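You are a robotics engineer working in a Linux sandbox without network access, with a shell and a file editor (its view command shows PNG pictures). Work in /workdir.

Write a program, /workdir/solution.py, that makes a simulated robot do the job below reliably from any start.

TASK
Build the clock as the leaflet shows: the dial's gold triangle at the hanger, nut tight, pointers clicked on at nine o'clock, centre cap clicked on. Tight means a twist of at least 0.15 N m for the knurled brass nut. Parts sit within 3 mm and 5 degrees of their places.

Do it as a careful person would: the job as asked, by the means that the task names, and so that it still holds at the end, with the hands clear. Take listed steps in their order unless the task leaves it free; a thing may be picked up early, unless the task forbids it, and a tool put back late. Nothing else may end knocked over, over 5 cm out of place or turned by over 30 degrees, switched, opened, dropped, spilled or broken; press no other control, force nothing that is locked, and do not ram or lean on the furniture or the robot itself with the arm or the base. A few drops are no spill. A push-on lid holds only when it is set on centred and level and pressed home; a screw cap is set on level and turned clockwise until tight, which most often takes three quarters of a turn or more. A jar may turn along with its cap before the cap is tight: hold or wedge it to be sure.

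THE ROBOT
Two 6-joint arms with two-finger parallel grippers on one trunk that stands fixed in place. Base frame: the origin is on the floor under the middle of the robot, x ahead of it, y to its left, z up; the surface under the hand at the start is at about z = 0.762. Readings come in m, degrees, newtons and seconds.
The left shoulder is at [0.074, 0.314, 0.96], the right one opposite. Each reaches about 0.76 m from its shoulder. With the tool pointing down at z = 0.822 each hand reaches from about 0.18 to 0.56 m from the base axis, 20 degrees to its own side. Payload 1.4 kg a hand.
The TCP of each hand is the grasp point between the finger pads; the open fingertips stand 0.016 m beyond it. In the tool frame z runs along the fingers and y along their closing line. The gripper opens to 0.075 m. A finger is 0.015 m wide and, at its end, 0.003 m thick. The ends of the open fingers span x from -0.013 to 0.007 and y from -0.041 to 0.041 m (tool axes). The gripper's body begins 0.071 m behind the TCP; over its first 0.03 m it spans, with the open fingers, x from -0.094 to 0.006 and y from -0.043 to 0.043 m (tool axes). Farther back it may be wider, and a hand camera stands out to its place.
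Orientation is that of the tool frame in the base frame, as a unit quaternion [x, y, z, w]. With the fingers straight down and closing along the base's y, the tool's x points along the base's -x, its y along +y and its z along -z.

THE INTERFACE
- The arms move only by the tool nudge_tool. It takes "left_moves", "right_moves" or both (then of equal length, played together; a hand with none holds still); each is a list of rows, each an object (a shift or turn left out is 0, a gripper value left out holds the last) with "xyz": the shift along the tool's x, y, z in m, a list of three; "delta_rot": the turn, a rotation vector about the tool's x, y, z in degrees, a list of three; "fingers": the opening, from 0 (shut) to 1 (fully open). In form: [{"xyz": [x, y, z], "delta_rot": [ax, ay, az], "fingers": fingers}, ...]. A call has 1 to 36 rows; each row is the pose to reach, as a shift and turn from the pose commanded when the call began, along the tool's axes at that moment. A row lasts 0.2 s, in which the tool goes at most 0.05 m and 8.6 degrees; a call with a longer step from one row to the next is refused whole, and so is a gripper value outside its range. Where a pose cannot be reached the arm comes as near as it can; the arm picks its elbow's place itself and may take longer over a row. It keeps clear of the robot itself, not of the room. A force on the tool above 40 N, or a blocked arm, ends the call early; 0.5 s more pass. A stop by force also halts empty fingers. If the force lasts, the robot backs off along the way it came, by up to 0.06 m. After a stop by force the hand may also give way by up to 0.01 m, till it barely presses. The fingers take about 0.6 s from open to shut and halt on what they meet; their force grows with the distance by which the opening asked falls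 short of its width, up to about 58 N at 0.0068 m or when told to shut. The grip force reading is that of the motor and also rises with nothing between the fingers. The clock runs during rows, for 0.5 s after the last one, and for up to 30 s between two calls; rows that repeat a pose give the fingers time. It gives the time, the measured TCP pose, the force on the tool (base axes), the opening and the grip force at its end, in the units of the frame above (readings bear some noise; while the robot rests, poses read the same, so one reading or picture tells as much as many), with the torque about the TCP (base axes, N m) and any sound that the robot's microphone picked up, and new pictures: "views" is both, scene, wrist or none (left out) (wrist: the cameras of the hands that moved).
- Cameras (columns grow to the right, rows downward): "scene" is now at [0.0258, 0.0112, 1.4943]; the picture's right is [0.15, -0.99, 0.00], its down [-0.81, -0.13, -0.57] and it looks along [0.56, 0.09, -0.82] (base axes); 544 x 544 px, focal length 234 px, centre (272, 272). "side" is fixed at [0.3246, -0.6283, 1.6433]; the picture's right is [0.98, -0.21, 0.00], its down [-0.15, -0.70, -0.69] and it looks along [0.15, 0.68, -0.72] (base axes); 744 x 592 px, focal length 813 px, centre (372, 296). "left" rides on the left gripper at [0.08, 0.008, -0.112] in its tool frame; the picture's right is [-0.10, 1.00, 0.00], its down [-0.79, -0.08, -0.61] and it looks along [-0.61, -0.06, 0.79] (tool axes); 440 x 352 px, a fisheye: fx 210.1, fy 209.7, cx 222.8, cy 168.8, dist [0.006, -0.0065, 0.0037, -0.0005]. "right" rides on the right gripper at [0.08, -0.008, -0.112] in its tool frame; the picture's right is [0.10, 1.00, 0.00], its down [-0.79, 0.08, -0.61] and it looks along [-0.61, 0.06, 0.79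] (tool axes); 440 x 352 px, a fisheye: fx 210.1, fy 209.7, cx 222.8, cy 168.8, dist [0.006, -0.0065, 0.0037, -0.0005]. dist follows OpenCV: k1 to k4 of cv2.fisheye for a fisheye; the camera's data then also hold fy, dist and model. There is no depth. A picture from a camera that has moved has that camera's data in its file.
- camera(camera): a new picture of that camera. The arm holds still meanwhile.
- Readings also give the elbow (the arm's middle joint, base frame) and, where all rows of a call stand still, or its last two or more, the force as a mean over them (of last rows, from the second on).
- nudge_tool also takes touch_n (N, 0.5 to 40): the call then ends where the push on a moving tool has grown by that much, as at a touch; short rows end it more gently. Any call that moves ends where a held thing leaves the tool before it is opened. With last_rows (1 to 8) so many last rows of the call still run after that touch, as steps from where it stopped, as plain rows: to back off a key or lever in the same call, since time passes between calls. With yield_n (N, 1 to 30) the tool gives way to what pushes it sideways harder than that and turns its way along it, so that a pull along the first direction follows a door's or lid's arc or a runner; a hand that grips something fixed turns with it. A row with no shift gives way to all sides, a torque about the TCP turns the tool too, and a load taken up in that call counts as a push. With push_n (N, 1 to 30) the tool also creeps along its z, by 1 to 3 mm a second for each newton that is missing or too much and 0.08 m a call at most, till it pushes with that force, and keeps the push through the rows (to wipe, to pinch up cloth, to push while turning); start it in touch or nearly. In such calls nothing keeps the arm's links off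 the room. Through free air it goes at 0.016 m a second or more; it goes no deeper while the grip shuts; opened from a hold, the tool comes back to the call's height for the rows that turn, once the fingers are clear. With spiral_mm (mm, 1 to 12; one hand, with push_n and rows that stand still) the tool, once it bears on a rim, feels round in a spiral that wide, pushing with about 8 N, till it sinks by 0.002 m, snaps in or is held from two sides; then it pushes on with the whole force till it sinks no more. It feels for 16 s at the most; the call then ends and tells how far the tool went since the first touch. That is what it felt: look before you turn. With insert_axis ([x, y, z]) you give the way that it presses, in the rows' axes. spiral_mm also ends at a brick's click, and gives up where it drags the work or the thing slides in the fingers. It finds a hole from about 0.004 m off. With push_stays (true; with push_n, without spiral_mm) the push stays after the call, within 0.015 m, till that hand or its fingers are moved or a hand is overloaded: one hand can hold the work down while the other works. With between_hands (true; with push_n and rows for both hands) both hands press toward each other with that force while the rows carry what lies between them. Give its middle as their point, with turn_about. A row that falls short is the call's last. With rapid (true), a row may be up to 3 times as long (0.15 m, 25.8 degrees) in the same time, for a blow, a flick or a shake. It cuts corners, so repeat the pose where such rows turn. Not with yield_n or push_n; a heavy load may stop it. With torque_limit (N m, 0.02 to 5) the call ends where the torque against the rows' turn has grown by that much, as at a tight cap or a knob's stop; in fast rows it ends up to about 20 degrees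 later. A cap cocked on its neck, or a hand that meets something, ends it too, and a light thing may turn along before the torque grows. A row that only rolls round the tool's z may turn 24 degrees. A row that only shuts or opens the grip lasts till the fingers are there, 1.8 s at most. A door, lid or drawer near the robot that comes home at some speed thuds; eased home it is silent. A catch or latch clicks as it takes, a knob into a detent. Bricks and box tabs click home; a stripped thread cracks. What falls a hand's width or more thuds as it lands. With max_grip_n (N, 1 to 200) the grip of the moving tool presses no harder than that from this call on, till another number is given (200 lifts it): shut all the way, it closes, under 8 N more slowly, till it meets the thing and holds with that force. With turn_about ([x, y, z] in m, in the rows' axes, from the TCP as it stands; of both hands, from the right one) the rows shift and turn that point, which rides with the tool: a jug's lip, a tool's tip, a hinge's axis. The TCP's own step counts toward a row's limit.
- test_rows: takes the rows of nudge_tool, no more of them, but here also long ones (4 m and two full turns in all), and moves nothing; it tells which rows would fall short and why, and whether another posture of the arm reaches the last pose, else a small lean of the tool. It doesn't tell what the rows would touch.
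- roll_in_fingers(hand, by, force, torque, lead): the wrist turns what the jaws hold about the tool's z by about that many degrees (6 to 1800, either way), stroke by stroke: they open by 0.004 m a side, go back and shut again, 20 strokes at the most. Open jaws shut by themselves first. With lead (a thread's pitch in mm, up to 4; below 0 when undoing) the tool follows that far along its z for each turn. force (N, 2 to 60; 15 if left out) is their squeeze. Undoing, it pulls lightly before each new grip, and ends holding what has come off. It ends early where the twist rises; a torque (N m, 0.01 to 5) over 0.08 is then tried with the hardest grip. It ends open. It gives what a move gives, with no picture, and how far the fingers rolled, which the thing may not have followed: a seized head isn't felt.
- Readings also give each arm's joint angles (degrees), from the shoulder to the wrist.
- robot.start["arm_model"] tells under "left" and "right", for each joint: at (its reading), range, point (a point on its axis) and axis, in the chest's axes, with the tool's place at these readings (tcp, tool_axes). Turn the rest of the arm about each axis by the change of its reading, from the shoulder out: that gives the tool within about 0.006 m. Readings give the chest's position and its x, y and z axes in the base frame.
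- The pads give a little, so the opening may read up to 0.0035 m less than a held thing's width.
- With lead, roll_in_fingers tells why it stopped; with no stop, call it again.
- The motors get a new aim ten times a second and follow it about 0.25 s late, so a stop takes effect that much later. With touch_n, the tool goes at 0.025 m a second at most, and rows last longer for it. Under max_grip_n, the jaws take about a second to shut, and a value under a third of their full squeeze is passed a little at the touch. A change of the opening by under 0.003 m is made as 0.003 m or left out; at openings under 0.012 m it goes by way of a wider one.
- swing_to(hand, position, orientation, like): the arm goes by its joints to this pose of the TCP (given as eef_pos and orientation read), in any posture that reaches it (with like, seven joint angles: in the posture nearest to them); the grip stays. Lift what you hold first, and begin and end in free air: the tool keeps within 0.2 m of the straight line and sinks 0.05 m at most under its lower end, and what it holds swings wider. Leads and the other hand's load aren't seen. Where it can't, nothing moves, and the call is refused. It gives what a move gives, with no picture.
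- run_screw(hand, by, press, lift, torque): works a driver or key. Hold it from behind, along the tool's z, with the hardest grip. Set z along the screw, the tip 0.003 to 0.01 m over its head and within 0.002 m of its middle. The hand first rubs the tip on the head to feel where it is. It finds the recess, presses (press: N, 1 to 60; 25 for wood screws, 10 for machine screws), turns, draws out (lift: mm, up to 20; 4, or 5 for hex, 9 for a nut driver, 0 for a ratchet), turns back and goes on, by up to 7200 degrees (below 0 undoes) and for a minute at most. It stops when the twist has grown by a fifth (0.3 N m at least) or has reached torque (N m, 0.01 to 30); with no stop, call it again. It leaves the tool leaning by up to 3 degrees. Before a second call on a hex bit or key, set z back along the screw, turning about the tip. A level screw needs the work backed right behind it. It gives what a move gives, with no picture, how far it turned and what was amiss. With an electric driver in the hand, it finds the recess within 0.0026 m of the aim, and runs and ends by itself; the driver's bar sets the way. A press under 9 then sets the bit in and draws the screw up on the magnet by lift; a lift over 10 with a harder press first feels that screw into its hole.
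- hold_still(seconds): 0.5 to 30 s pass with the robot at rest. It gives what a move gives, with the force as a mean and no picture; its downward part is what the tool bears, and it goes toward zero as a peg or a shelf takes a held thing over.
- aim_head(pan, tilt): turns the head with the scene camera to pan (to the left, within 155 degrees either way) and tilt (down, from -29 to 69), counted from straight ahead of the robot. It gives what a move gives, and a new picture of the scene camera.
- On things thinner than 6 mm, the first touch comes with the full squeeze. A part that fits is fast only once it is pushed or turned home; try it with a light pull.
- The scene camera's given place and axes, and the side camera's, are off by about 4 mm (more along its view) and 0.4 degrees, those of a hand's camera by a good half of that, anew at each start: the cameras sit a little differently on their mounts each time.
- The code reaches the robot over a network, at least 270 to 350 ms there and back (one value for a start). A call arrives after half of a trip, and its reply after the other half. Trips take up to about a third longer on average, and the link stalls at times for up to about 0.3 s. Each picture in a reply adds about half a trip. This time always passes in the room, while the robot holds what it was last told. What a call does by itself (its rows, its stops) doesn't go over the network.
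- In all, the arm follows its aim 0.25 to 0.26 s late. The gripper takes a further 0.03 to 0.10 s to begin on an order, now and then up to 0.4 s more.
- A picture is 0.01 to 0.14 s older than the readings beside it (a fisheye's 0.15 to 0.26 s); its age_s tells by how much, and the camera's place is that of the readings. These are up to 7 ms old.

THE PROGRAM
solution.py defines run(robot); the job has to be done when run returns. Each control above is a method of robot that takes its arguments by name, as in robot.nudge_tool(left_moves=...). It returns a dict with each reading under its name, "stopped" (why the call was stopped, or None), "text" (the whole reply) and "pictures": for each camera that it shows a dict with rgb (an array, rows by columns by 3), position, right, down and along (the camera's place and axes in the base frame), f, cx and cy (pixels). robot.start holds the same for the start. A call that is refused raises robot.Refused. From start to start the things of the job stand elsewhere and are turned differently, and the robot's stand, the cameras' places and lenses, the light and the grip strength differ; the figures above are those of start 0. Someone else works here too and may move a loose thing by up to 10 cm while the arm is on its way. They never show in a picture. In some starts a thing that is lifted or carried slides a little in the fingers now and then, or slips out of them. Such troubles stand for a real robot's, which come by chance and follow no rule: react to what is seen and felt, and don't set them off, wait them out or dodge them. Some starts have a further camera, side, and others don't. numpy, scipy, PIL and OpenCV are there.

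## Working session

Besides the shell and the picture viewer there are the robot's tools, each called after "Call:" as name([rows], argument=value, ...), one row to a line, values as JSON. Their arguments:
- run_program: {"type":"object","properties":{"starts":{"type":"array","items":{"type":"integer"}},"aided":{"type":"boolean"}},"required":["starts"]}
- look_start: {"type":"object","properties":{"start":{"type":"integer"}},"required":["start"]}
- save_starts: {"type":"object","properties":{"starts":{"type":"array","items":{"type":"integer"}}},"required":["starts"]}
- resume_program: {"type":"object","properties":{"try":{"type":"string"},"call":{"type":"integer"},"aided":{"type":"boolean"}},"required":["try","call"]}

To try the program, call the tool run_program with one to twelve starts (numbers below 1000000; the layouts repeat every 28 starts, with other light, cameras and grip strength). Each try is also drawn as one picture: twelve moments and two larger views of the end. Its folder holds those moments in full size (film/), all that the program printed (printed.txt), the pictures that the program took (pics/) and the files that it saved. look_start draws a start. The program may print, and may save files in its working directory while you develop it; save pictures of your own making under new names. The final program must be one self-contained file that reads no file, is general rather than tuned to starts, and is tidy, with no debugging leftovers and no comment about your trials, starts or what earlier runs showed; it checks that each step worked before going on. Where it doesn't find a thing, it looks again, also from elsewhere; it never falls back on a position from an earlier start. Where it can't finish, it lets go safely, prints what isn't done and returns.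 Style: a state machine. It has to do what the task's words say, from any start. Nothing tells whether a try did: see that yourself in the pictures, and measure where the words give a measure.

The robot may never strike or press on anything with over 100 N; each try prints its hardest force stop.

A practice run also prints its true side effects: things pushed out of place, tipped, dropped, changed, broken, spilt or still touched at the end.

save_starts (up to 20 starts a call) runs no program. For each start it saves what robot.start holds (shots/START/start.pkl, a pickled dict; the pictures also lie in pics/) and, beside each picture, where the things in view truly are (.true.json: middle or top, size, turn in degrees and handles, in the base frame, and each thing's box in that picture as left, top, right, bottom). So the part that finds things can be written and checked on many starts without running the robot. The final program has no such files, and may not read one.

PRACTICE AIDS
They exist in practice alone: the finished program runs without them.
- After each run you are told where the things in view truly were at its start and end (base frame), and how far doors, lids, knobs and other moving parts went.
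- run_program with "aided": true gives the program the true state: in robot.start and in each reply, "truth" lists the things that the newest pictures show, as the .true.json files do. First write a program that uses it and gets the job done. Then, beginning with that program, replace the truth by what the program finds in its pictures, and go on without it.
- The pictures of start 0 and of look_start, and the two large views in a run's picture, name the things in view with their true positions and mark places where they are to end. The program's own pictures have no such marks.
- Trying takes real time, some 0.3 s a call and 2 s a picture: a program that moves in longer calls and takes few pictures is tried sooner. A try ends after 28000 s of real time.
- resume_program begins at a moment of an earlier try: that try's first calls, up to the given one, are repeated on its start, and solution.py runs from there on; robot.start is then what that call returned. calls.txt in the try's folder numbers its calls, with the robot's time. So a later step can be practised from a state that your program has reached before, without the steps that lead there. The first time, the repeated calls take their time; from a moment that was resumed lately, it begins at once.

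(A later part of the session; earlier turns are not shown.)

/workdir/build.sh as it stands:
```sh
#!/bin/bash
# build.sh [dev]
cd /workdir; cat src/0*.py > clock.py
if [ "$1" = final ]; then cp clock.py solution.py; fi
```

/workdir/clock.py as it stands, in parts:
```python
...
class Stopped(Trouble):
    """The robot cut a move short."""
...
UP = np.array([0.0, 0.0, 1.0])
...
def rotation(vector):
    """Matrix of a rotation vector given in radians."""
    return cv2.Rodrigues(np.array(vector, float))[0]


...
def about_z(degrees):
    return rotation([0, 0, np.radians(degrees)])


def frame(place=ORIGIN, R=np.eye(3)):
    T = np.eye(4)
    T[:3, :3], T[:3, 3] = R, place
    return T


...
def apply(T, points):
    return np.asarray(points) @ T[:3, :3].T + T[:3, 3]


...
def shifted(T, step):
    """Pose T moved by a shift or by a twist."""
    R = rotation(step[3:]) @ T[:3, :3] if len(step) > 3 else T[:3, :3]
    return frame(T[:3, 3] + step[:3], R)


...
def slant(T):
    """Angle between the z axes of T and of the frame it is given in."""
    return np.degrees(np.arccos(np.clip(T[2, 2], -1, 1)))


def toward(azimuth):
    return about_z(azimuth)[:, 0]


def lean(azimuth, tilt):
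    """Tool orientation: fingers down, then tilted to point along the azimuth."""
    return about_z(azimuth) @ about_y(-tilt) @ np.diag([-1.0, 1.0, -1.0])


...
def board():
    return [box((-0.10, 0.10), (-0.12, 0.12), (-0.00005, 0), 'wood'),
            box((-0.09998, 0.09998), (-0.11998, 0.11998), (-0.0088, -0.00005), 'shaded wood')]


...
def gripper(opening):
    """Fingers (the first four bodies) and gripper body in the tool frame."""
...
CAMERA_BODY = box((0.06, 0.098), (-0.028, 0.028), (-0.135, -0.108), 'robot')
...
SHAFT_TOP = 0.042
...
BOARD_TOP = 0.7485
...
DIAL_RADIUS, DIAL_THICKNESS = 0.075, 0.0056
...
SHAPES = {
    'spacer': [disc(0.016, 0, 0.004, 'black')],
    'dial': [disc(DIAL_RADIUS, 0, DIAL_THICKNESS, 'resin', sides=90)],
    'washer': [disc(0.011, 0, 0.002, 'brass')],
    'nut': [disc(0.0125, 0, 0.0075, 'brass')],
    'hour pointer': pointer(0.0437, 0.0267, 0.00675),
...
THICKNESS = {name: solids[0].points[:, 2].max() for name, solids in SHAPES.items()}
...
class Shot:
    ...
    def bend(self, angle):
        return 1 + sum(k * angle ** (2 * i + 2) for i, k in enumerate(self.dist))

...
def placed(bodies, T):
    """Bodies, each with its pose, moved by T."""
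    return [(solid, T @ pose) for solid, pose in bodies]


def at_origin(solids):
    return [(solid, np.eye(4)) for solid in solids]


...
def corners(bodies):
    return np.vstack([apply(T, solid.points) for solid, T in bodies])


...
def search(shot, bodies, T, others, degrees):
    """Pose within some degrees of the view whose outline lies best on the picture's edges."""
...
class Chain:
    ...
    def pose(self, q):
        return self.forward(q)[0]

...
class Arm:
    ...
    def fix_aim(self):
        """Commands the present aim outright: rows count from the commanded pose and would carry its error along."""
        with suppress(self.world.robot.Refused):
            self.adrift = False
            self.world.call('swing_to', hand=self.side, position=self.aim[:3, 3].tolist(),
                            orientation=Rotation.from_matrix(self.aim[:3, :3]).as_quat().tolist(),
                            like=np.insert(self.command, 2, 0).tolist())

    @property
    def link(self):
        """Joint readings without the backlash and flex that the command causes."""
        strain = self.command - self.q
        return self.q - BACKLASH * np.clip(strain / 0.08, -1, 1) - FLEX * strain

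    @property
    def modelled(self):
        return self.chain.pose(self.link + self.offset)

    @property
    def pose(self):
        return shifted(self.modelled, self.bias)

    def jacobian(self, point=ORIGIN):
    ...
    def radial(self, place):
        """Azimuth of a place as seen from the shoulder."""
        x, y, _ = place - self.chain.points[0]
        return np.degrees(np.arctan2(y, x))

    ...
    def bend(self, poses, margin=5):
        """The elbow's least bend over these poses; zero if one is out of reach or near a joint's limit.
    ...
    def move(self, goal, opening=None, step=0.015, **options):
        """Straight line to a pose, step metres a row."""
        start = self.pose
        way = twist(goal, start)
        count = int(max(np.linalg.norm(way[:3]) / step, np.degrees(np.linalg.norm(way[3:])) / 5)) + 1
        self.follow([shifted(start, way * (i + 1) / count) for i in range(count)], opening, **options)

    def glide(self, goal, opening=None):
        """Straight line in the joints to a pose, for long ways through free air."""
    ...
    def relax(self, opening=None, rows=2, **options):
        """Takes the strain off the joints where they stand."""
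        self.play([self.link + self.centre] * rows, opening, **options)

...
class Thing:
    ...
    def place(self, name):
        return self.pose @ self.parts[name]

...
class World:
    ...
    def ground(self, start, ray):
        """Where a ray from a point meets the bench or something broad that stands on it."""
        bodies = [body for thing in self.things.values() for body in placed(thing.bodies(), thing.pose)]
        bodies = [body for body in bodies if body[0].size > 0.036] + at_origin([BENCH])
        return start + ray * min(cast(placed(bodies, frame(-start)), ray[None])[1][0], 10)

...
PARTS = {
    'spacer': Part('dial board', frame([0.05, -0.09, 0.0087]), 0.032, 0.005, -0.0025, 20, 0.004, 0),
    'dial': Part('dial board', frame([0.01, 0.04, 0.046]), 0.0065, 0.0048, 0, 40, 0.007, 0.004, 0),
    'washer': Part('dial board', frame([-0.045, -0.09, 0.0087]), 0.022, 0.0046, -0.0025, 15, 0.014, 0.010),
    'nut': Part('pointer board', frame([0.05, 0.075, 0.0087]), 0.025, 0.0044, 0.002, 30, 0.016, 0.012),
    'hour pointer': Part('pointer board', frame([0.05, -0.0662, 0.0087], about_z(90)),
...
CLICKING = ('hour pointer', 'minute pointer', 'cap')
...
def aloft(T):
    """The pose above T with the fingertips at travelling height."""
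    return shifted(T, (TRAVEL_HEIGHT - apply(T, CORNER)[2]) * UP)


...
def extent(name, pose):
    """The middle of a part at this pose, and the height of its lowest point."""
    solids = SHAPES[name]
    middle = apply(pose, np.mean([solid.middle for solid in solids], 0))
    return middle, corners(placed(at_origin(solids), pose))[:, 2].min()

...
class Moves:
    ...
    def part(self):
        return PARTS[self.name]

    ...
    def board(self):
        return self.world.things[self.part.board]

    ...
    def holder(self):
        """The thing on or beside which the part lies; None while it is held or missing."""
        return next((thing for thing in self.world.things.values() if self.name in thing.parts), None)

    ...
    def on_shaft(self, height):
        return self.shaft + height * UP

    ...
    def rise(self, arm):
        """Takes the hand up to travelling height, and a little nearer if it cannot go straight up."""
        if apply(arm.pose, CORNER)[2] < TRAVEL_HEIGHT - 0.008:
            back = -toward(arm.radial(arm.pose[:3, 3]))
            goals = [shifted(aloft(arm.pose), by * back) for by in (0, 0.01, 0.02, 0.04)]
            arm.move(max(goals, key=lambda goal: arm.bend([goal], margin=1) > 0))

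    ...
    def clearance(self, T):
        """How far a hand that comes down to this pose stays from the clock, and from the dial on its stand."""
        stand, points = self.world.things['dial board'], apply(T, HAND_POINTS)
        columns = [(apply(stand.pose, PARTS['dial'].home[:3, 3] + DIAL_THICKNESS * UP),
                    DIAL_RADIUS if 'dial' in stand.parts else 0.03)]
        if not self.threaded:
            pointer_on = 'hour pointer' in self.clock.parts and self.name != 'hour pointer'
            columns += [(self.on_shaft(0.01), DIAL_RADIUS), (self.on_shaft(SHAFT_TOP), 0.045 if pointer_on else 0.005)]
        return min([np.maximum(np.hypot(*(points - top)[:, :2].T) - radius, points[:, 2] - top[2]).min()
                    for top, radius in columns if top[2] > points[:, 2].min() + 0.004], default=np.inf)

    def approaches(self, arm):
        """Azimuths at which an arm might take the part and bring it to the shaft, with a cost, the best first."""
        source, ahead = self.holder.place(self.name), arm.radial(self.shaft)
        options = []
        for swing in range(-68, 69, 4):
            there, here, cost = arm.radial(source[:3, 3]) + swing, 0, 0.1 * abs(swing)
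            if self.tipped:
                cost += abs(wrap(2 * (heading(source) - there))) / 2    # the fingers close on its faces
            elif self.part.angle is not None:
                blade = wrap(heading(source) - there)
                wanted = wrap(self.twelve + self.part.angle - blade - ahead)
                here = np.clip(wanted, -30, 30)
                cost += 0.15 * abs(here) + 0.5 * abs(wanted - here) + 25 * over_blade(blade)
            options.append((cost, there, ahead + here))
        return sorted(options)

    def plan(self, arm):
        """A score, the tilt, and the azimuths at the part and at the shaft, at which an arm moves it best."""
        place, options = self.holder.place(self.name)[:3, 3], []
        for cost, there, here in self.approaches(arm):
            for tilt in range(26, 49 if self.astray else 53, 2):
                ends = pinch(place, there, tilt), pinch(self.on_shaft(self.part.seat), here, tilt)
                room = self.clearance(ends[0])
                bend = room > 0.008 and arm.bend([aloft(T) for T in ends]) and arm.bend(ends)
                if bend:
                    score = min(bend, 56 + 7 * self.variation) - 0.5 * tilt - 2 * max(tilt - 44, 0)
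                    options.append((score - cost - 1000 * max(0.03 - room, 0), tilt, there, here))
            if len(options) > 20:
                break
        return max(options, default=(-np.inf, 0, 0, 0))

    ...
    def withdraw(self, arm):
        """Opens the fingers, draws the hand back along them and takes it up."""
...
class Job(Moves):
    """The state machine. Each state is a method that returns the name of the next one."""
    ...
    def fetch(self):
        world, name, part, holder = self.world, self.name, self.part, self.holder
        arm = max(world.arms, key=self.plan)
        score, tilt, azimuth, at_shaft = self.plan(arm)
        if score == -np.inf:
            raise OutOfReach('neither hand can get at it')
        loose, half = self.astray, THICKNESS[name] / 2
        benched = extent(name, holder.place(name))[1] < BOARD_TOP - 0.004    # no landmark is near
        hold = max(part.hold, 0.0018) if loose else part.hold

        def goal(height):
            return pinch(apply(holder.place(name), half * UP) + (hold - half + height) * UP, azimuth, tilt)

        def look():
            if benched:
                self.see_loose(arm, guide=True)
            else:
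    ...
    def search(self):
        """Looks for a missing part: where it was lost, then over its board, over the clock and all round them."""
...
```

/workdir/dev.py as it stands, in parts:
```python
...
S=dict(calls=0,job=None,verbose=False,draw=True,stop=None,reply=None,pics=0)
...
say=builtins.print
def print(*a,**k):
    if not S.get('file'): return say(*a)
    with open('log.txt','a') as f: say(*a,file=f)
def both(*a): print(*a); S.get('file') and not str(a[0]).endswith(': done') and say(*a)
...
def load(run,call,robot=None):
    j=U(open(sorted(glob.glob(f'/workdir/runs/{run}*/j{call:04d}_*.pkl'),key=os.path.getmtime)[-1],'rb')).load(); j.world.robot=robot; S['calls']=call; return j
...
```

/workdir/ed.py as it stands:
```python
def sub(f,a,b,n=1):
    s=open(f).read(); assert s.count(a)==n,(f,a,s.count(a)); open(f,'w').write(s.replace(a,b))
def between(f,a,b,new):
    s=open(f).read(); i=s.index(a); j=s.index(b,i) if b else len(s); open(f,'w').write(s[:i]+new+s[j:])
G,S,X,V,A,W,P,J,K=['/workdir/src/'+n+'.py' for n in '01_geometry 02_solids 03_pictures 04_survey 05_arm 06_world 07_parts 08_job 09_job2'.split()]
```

```bash
cd /workdir; cat > e_tmp.py <<'E'
from ed import *
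between(J,"        if not self.threaded:\n            pointer_on","        return min([np.maximum",'''        if not self.threaded:
            on = self.clock.parts
            columns += [(self.on_shaft(SHAFT_TOP), 0.005),
                        (self.on_shaft(0.01), DIAL_RADIUS) if 'dial' in on else (self.shaft, 0.06)]
            columns += [(point, 0.002) for name in CLICKING if name in on and name != self.name
                        for point in corners(placed(at_origin(SHAPES[name][1:]), self.clock.place(name)))]
''')
sub(J,"for tilt in range(26, 49 if self.astray else 53, 2):","for tilt in range(26, 49 if self.benched else 53, 2):")
sub(J,'''    @property
    def waiting(self):''','''    @property
    def benched(self):
        """Whether the part lies on the bare bench, with no landmark near."""
        return extent(self.name, self.holder.place(self.name))[1] < BOARD_TOP - 0.004

    @property
    def waiting(self):''')
sub(J,'''                here = np.clip(wanted, -30, 30)
''','''                here = np.clip(wanted, -leeway, leeway)
''')
sub(J,"        for swing in range(-68, 69, 4):\n","        for swing, leeway in product(range(-68, 69, 4), (30, 0) if self.astray else (30,)):\n")
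sub(J,"        return sorted(options)\n","        return sorted(set(options))\n")
sub(K,'''        loose, half = self.astray, THICKNESS[name] / 2
        benched = extent(name, holder.place(name))[1] < BOARD_TOP - 0.004    # no landmark is near
''','''        loose, benched, half = self.astray, self.benched, THICKNESS[name] / 2
''')
E
python3 e_tmp.py; ./build.sh; (DROP="spa was nut hou min cap" python3 mock.py 0 1 2 5 > v/a.txt 2>&1 & DROP="spa was nut hou min cap" python3 mock.py 7 8 9 > v/b.txt 2>&1; wait); cat v/a.txt v/b.txt | sed -E 's/( [a-z ]+: neither hand can get at it)+/ NEITHER/' | cut -c1-700
```

```text
0 y0.16 spacer: left washer: left nut: left hour pointer: left minute pointer: left cap: left The clock is built. calls 548 near 0.102 sw sp:l26/-17 [spa r160 z0.749 k0 0] wa:l26/-17 [was r103 z0.740 k0 0] wa:l38/-17 nu:l40/-17 [nut r215 z0.749 k2 -60] nu:l36/-17 lay40 nu:l26/-17 sw:l[ 28.  33. -72.] ho:r48/46 [hou r329 z0.749 k0 -120] ho:r50/44 mi:l36/-26 [min r215 z0.749 k1 -114] mi:l44/-17 mi:l26/-18 ca:l26/-17 [cap r166 z0.749 k1 -40] | minJ3 ('thho', ('r', 45, 45)) cond ('thho', ('r', 45, 45)) 65s
1 y-0.04 spacer: left washer: NEITHER Not done: the washer is not fitted; the nut is not fitted; the hour pointer is not fitted; the minute pointer is not fitted; the cap is not fitted. calls 182 near 0.103 sw sp:l32/-36 [spa r17 z0.818 k0 0] sp:r42/29 wa:l32/-36 [was r81 z0.740 k0 0] | minJ3 ('thdi', ('l', 78, 86)) cond ('fewa', ('l', 120, 42)) 9s
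2 y0.01 spacer: left washer: left nut: left hour pointer: left minute pointer: left cap: NEITHER Not done: the cap is not fitted. calls 598 near 0.107 sw sp:l26/-32 [spa r127 z0.740 k0 0] sp:l28/-32 wa:l26/-32 [was r216 z0.749 k0 0] wa:l28/-32 nu:r28/33 [nut r213 z0.749 k0 0] nu:r32/33 sw:l[ 36.  18. -87.] ho:r30/47 [hou r202 z0.749 k1 -156] ho:r32/33 lay40 ho:r34/3 mi:r30/31 [min r212 z0.749 k1 -108] mi:r32/33 mi:r36/63 ca:r30/33 [cap r31 z0.828 k0 0] | minJ3 ('thmi', ('r', 43, 65)) cond ('fewa', ('l', 109, 47)) 65s
5 y0.06 spacer: NEITHER Not done: the spacer is not fitted; the dial is not fitted; the washer is not fitted; the nut is not fitted; the hour pointer is not fitted; the minute pointer is not fitted; the cap is not fitted. calls 96 near 0.616 sw sp:l26/-27 [spa r73 z0.740 k0 0] | minJ3 ('fesp', ('l', 83, 53)) cond ('fesp', ('l', 83, 53)) 6s
7 y0.06 spacer: left washer: left nut: left hour pointer: left minute pointer: left cap: left The clock is built. calls 572 near 0.106 sw sp:l26/-27 [spa r14 z0.818 k0 0] wa:l26/-27 [was r166 z0.749 k0 0] nu:r34/37 [nut r190 z0.749 k1 0] nu:r38/37 lay40 sw:l[ 28.  23. -82.] ho:r36/47 [hou r235 z0.749 k2 -144] ho:r38/37 ho:r42/7 mi:r36/34 [min r231 z0.740 k1 180] mi:r38/37 ca:r36/37 [cap r187 z0.749 k2 -30] ca:l36/-27 ca:l26/-27 | minJ3 ('thho', ('r', 50, 57)) cond ('fenu', ('r', 122, 37)) 47s
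8 y0.11 spacer: NEITHER Not done: the spacer is not fitted; the dial is not fitted; the washer is not fitted; the nut is not fitted; the hour pointer is not fitted; the minute pointer is not fitted; the cap is not fitted. calls 106 near 0.599 sw sp:l26/-22 [spa r33 z0.811 k0 0] | minJ3 ('fesp', ('l', 81, 53)) cond ('fesp', ('l', 81, 53)) 6s
9 y-0.04 spacer: left washer: left nut: left hour pointer: left minute pointer: NEITHER Not done: the minute pointer is not fitted; the cap is not fitted. calls 528 near 0.107 sw sp:l32/-36 [spa r190 z0.749 k0 0] sp:l34/-36 wa:l32/-36 [was r38 z0.828 k0 0] wa:r30/29 nu:r26/29 [nut r162 z0.740 k1 50] nu:r40/29 lay40 sw:r[ 28.  74. -26.] ho:r26/47 [hou r347 z0.749 k2 -6] ho:r28/29 ho:r28/-1 mi:r26/26 [min r76 z0.740 k2 30] | minJ3 ('thho', ('r', 45, 69)) cond ('fesp', ('l', 92, 46)) 47s
```

```bash
cd /workdir; cat > bench.py <<'E'
"""drop bench: scripted parts, emulated drops"""
import dev,re,os
from dev import *
from dev import print
import clock as C
# drop: (where, dx, dy, roll, height)
def spot(j,where,dx,dy):
    w=j.world
    if where=='B': p=apply(j.board.pose,[dx,dy,0])
    elif where=='C': p=j.shaft+[dx,dy*j.arm.sign,0]
    return w.ground(p*[1,1,0]+UP,-UP)
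def emulate(j,spec):
    arm=j.arm; where,dx,dy,roll,h=spec; g=spot(j,where,dx,dy); part=arm.pose@arm.load; T=None
    az=np.degrees(np.arctan2(arm.pose[1,2],arm.pose[0,2])); axis=part[:3,0] if j.part.angle is not None else toward(az)
    for r in (roll,roll*.85,roll*.7,0):
        for yaw in (0,20,-20,40,-40,60,-60):
            for sg in (1,-1):
                R=about_z(arm.radial(g)-az+yaw)@rotation(axis*np.radians(sg*r))@arm.pose[:3,:3]; X=frame(g+h*UP-R@arm.load[:3,3],R)
                low=corners(placed(at_origin(gripper(.03)+[CAMERA_BODY]),X))[:,2].min(); X=shifted(X,max(0,max(g[2],BOARD_TOP+.015)+.008-low)*UP)
                top=shifted(aloft(X),.03*UP*(r>50))
                if T is None and arm.bend([top,X]) and j.clearance(X)>.008: T,A,used=X,top,r
    if T is None: T=A=aloft(arm.pose); used=-1
    j.rise(arm); arm.glide(A); arm.move(T); w=arm.opening
    arm.relax(w+.012,rows=5); print('   DROPPED',j.name,spec,'roll',used,'at',apply(arm.pose,arm.load[:3,3])*1e3); dev.say('drop',j.name,spec)
    arm.move(A); arm.relax(0,rows=5); raise Stopped('emulated drop')
def go(robot,script,limit):
    drops={n:list(d) for n,d in script}; old=C.Job.step
    def step(j,state):
        if state=='thread' and drops[j.name] and slant(frame(R=lean(0,j.grasp[0]))@j.arm.load)<12:
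            print('== INHAND',j.name,'call',S['calls'],'t',j.world.time); j.tries.clear(); S['state']='bench'; emulate(j,drops[j.name].pop(0))
        if state=='watch' and j.name=='dial' and 'dialdrop' in S:
            if S['dialdrop']: raise Stop
            S['dialdrop']=1; j.arm.relax(.02,rows=5); j.arm.move(shifted(j.arm.pose,-.03*j.arm.pose[:3,2])); j.arm.relax(0,rows=5); raise Stopped('emulated drop')
        if state=='run_down_nut': state='done'
        if state=='give_up':
            dev.both('GAVE UP',j.name)
            if len(j.todo)>1 and j.name not in('spacer','dial'):
                if j.arm.part: j.withdraw(j.arm)
                j.todo.pop(0); j.tipped=False; j.tries.clear(); j.world.clicked=False; return 'choose'
        if state=='recover' and j.tries[j.name]>3: return 'give_up'
        return old(j,state)
    C.Job.step=step
    init=C.Job.__init__
    def __init__(j,robot): init(j,robot); j.todo=[n for n,_ in script]
    C.Job.__init__=__init__
    if dict(script).get('dial'): S['dialdrop']=0
    dev.go(robot,verbose=True,limit=limit)
SP,DI,WA,NU,HO,MI,CA=PARTS
E
cat > sol_bench.py <<'E'
import sys,os,re
sys.path.insert(0,'/workdir')
import bench
from bench import SP,DI,WA,NU,HO,MI,CA
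SCRIPTS={
0:[(WA,[('C',-.03,.13,0,.1)]),(CA,[('B',0,0,85,.05),('C',-.06,.11,30,.1)])],
1:[(HO,[('B',0,.03,85,.05),('C',-.03,.12,0,.1)]),(CA,[('C',-.02,.1,0,.14)])],
2:[(MI,[('B',0,.03,85,.05),('C',-.05,.12,30,.1)]),(CA,[('B',0,.02,85,.05)])],
3:[(HO,[('B',.04,-.05,0,.06)]),(NU,[('B',0,.02,85,.05),('C',-.05,.12,0,.1)])],
4:[(CA,[('C',-.06,.12,85,.05),('B',0,.02,30,.1),('C',-.02,.1,0,.15)])],
5:[(SP,[('C',-.03,.12,0,.1)]),(MI,[('B',-.03,-.015,10,.08),('B',.03,-.04,0,.12)])],
6:[(SP,[]),(DI,[]),(WA,[('C',-.03,.04,0,.05)]),(CA,[('C',0,.095,0,.14)])],
7:[(MI,[('C',-.06,.13,85,.05)]),(DI,[1])],
8:[(HO,[('C',-.06,.13,85,.05),('B',0,0,0,.14),('B',0,0,40,.14)])],
}
def run(robot):
    n=int(re.search(r'start(\d+)',os.getcwd())[1])
    bench.go(robot,SCRIPTS[n],limit=2700)
E
cp sol_bench.py solution.py; mkdir -p src_v041; cp src/* src_v041/; cp clock.py clock041.py; python3 -c "import sol_bench"
```

```text
(no output)
```

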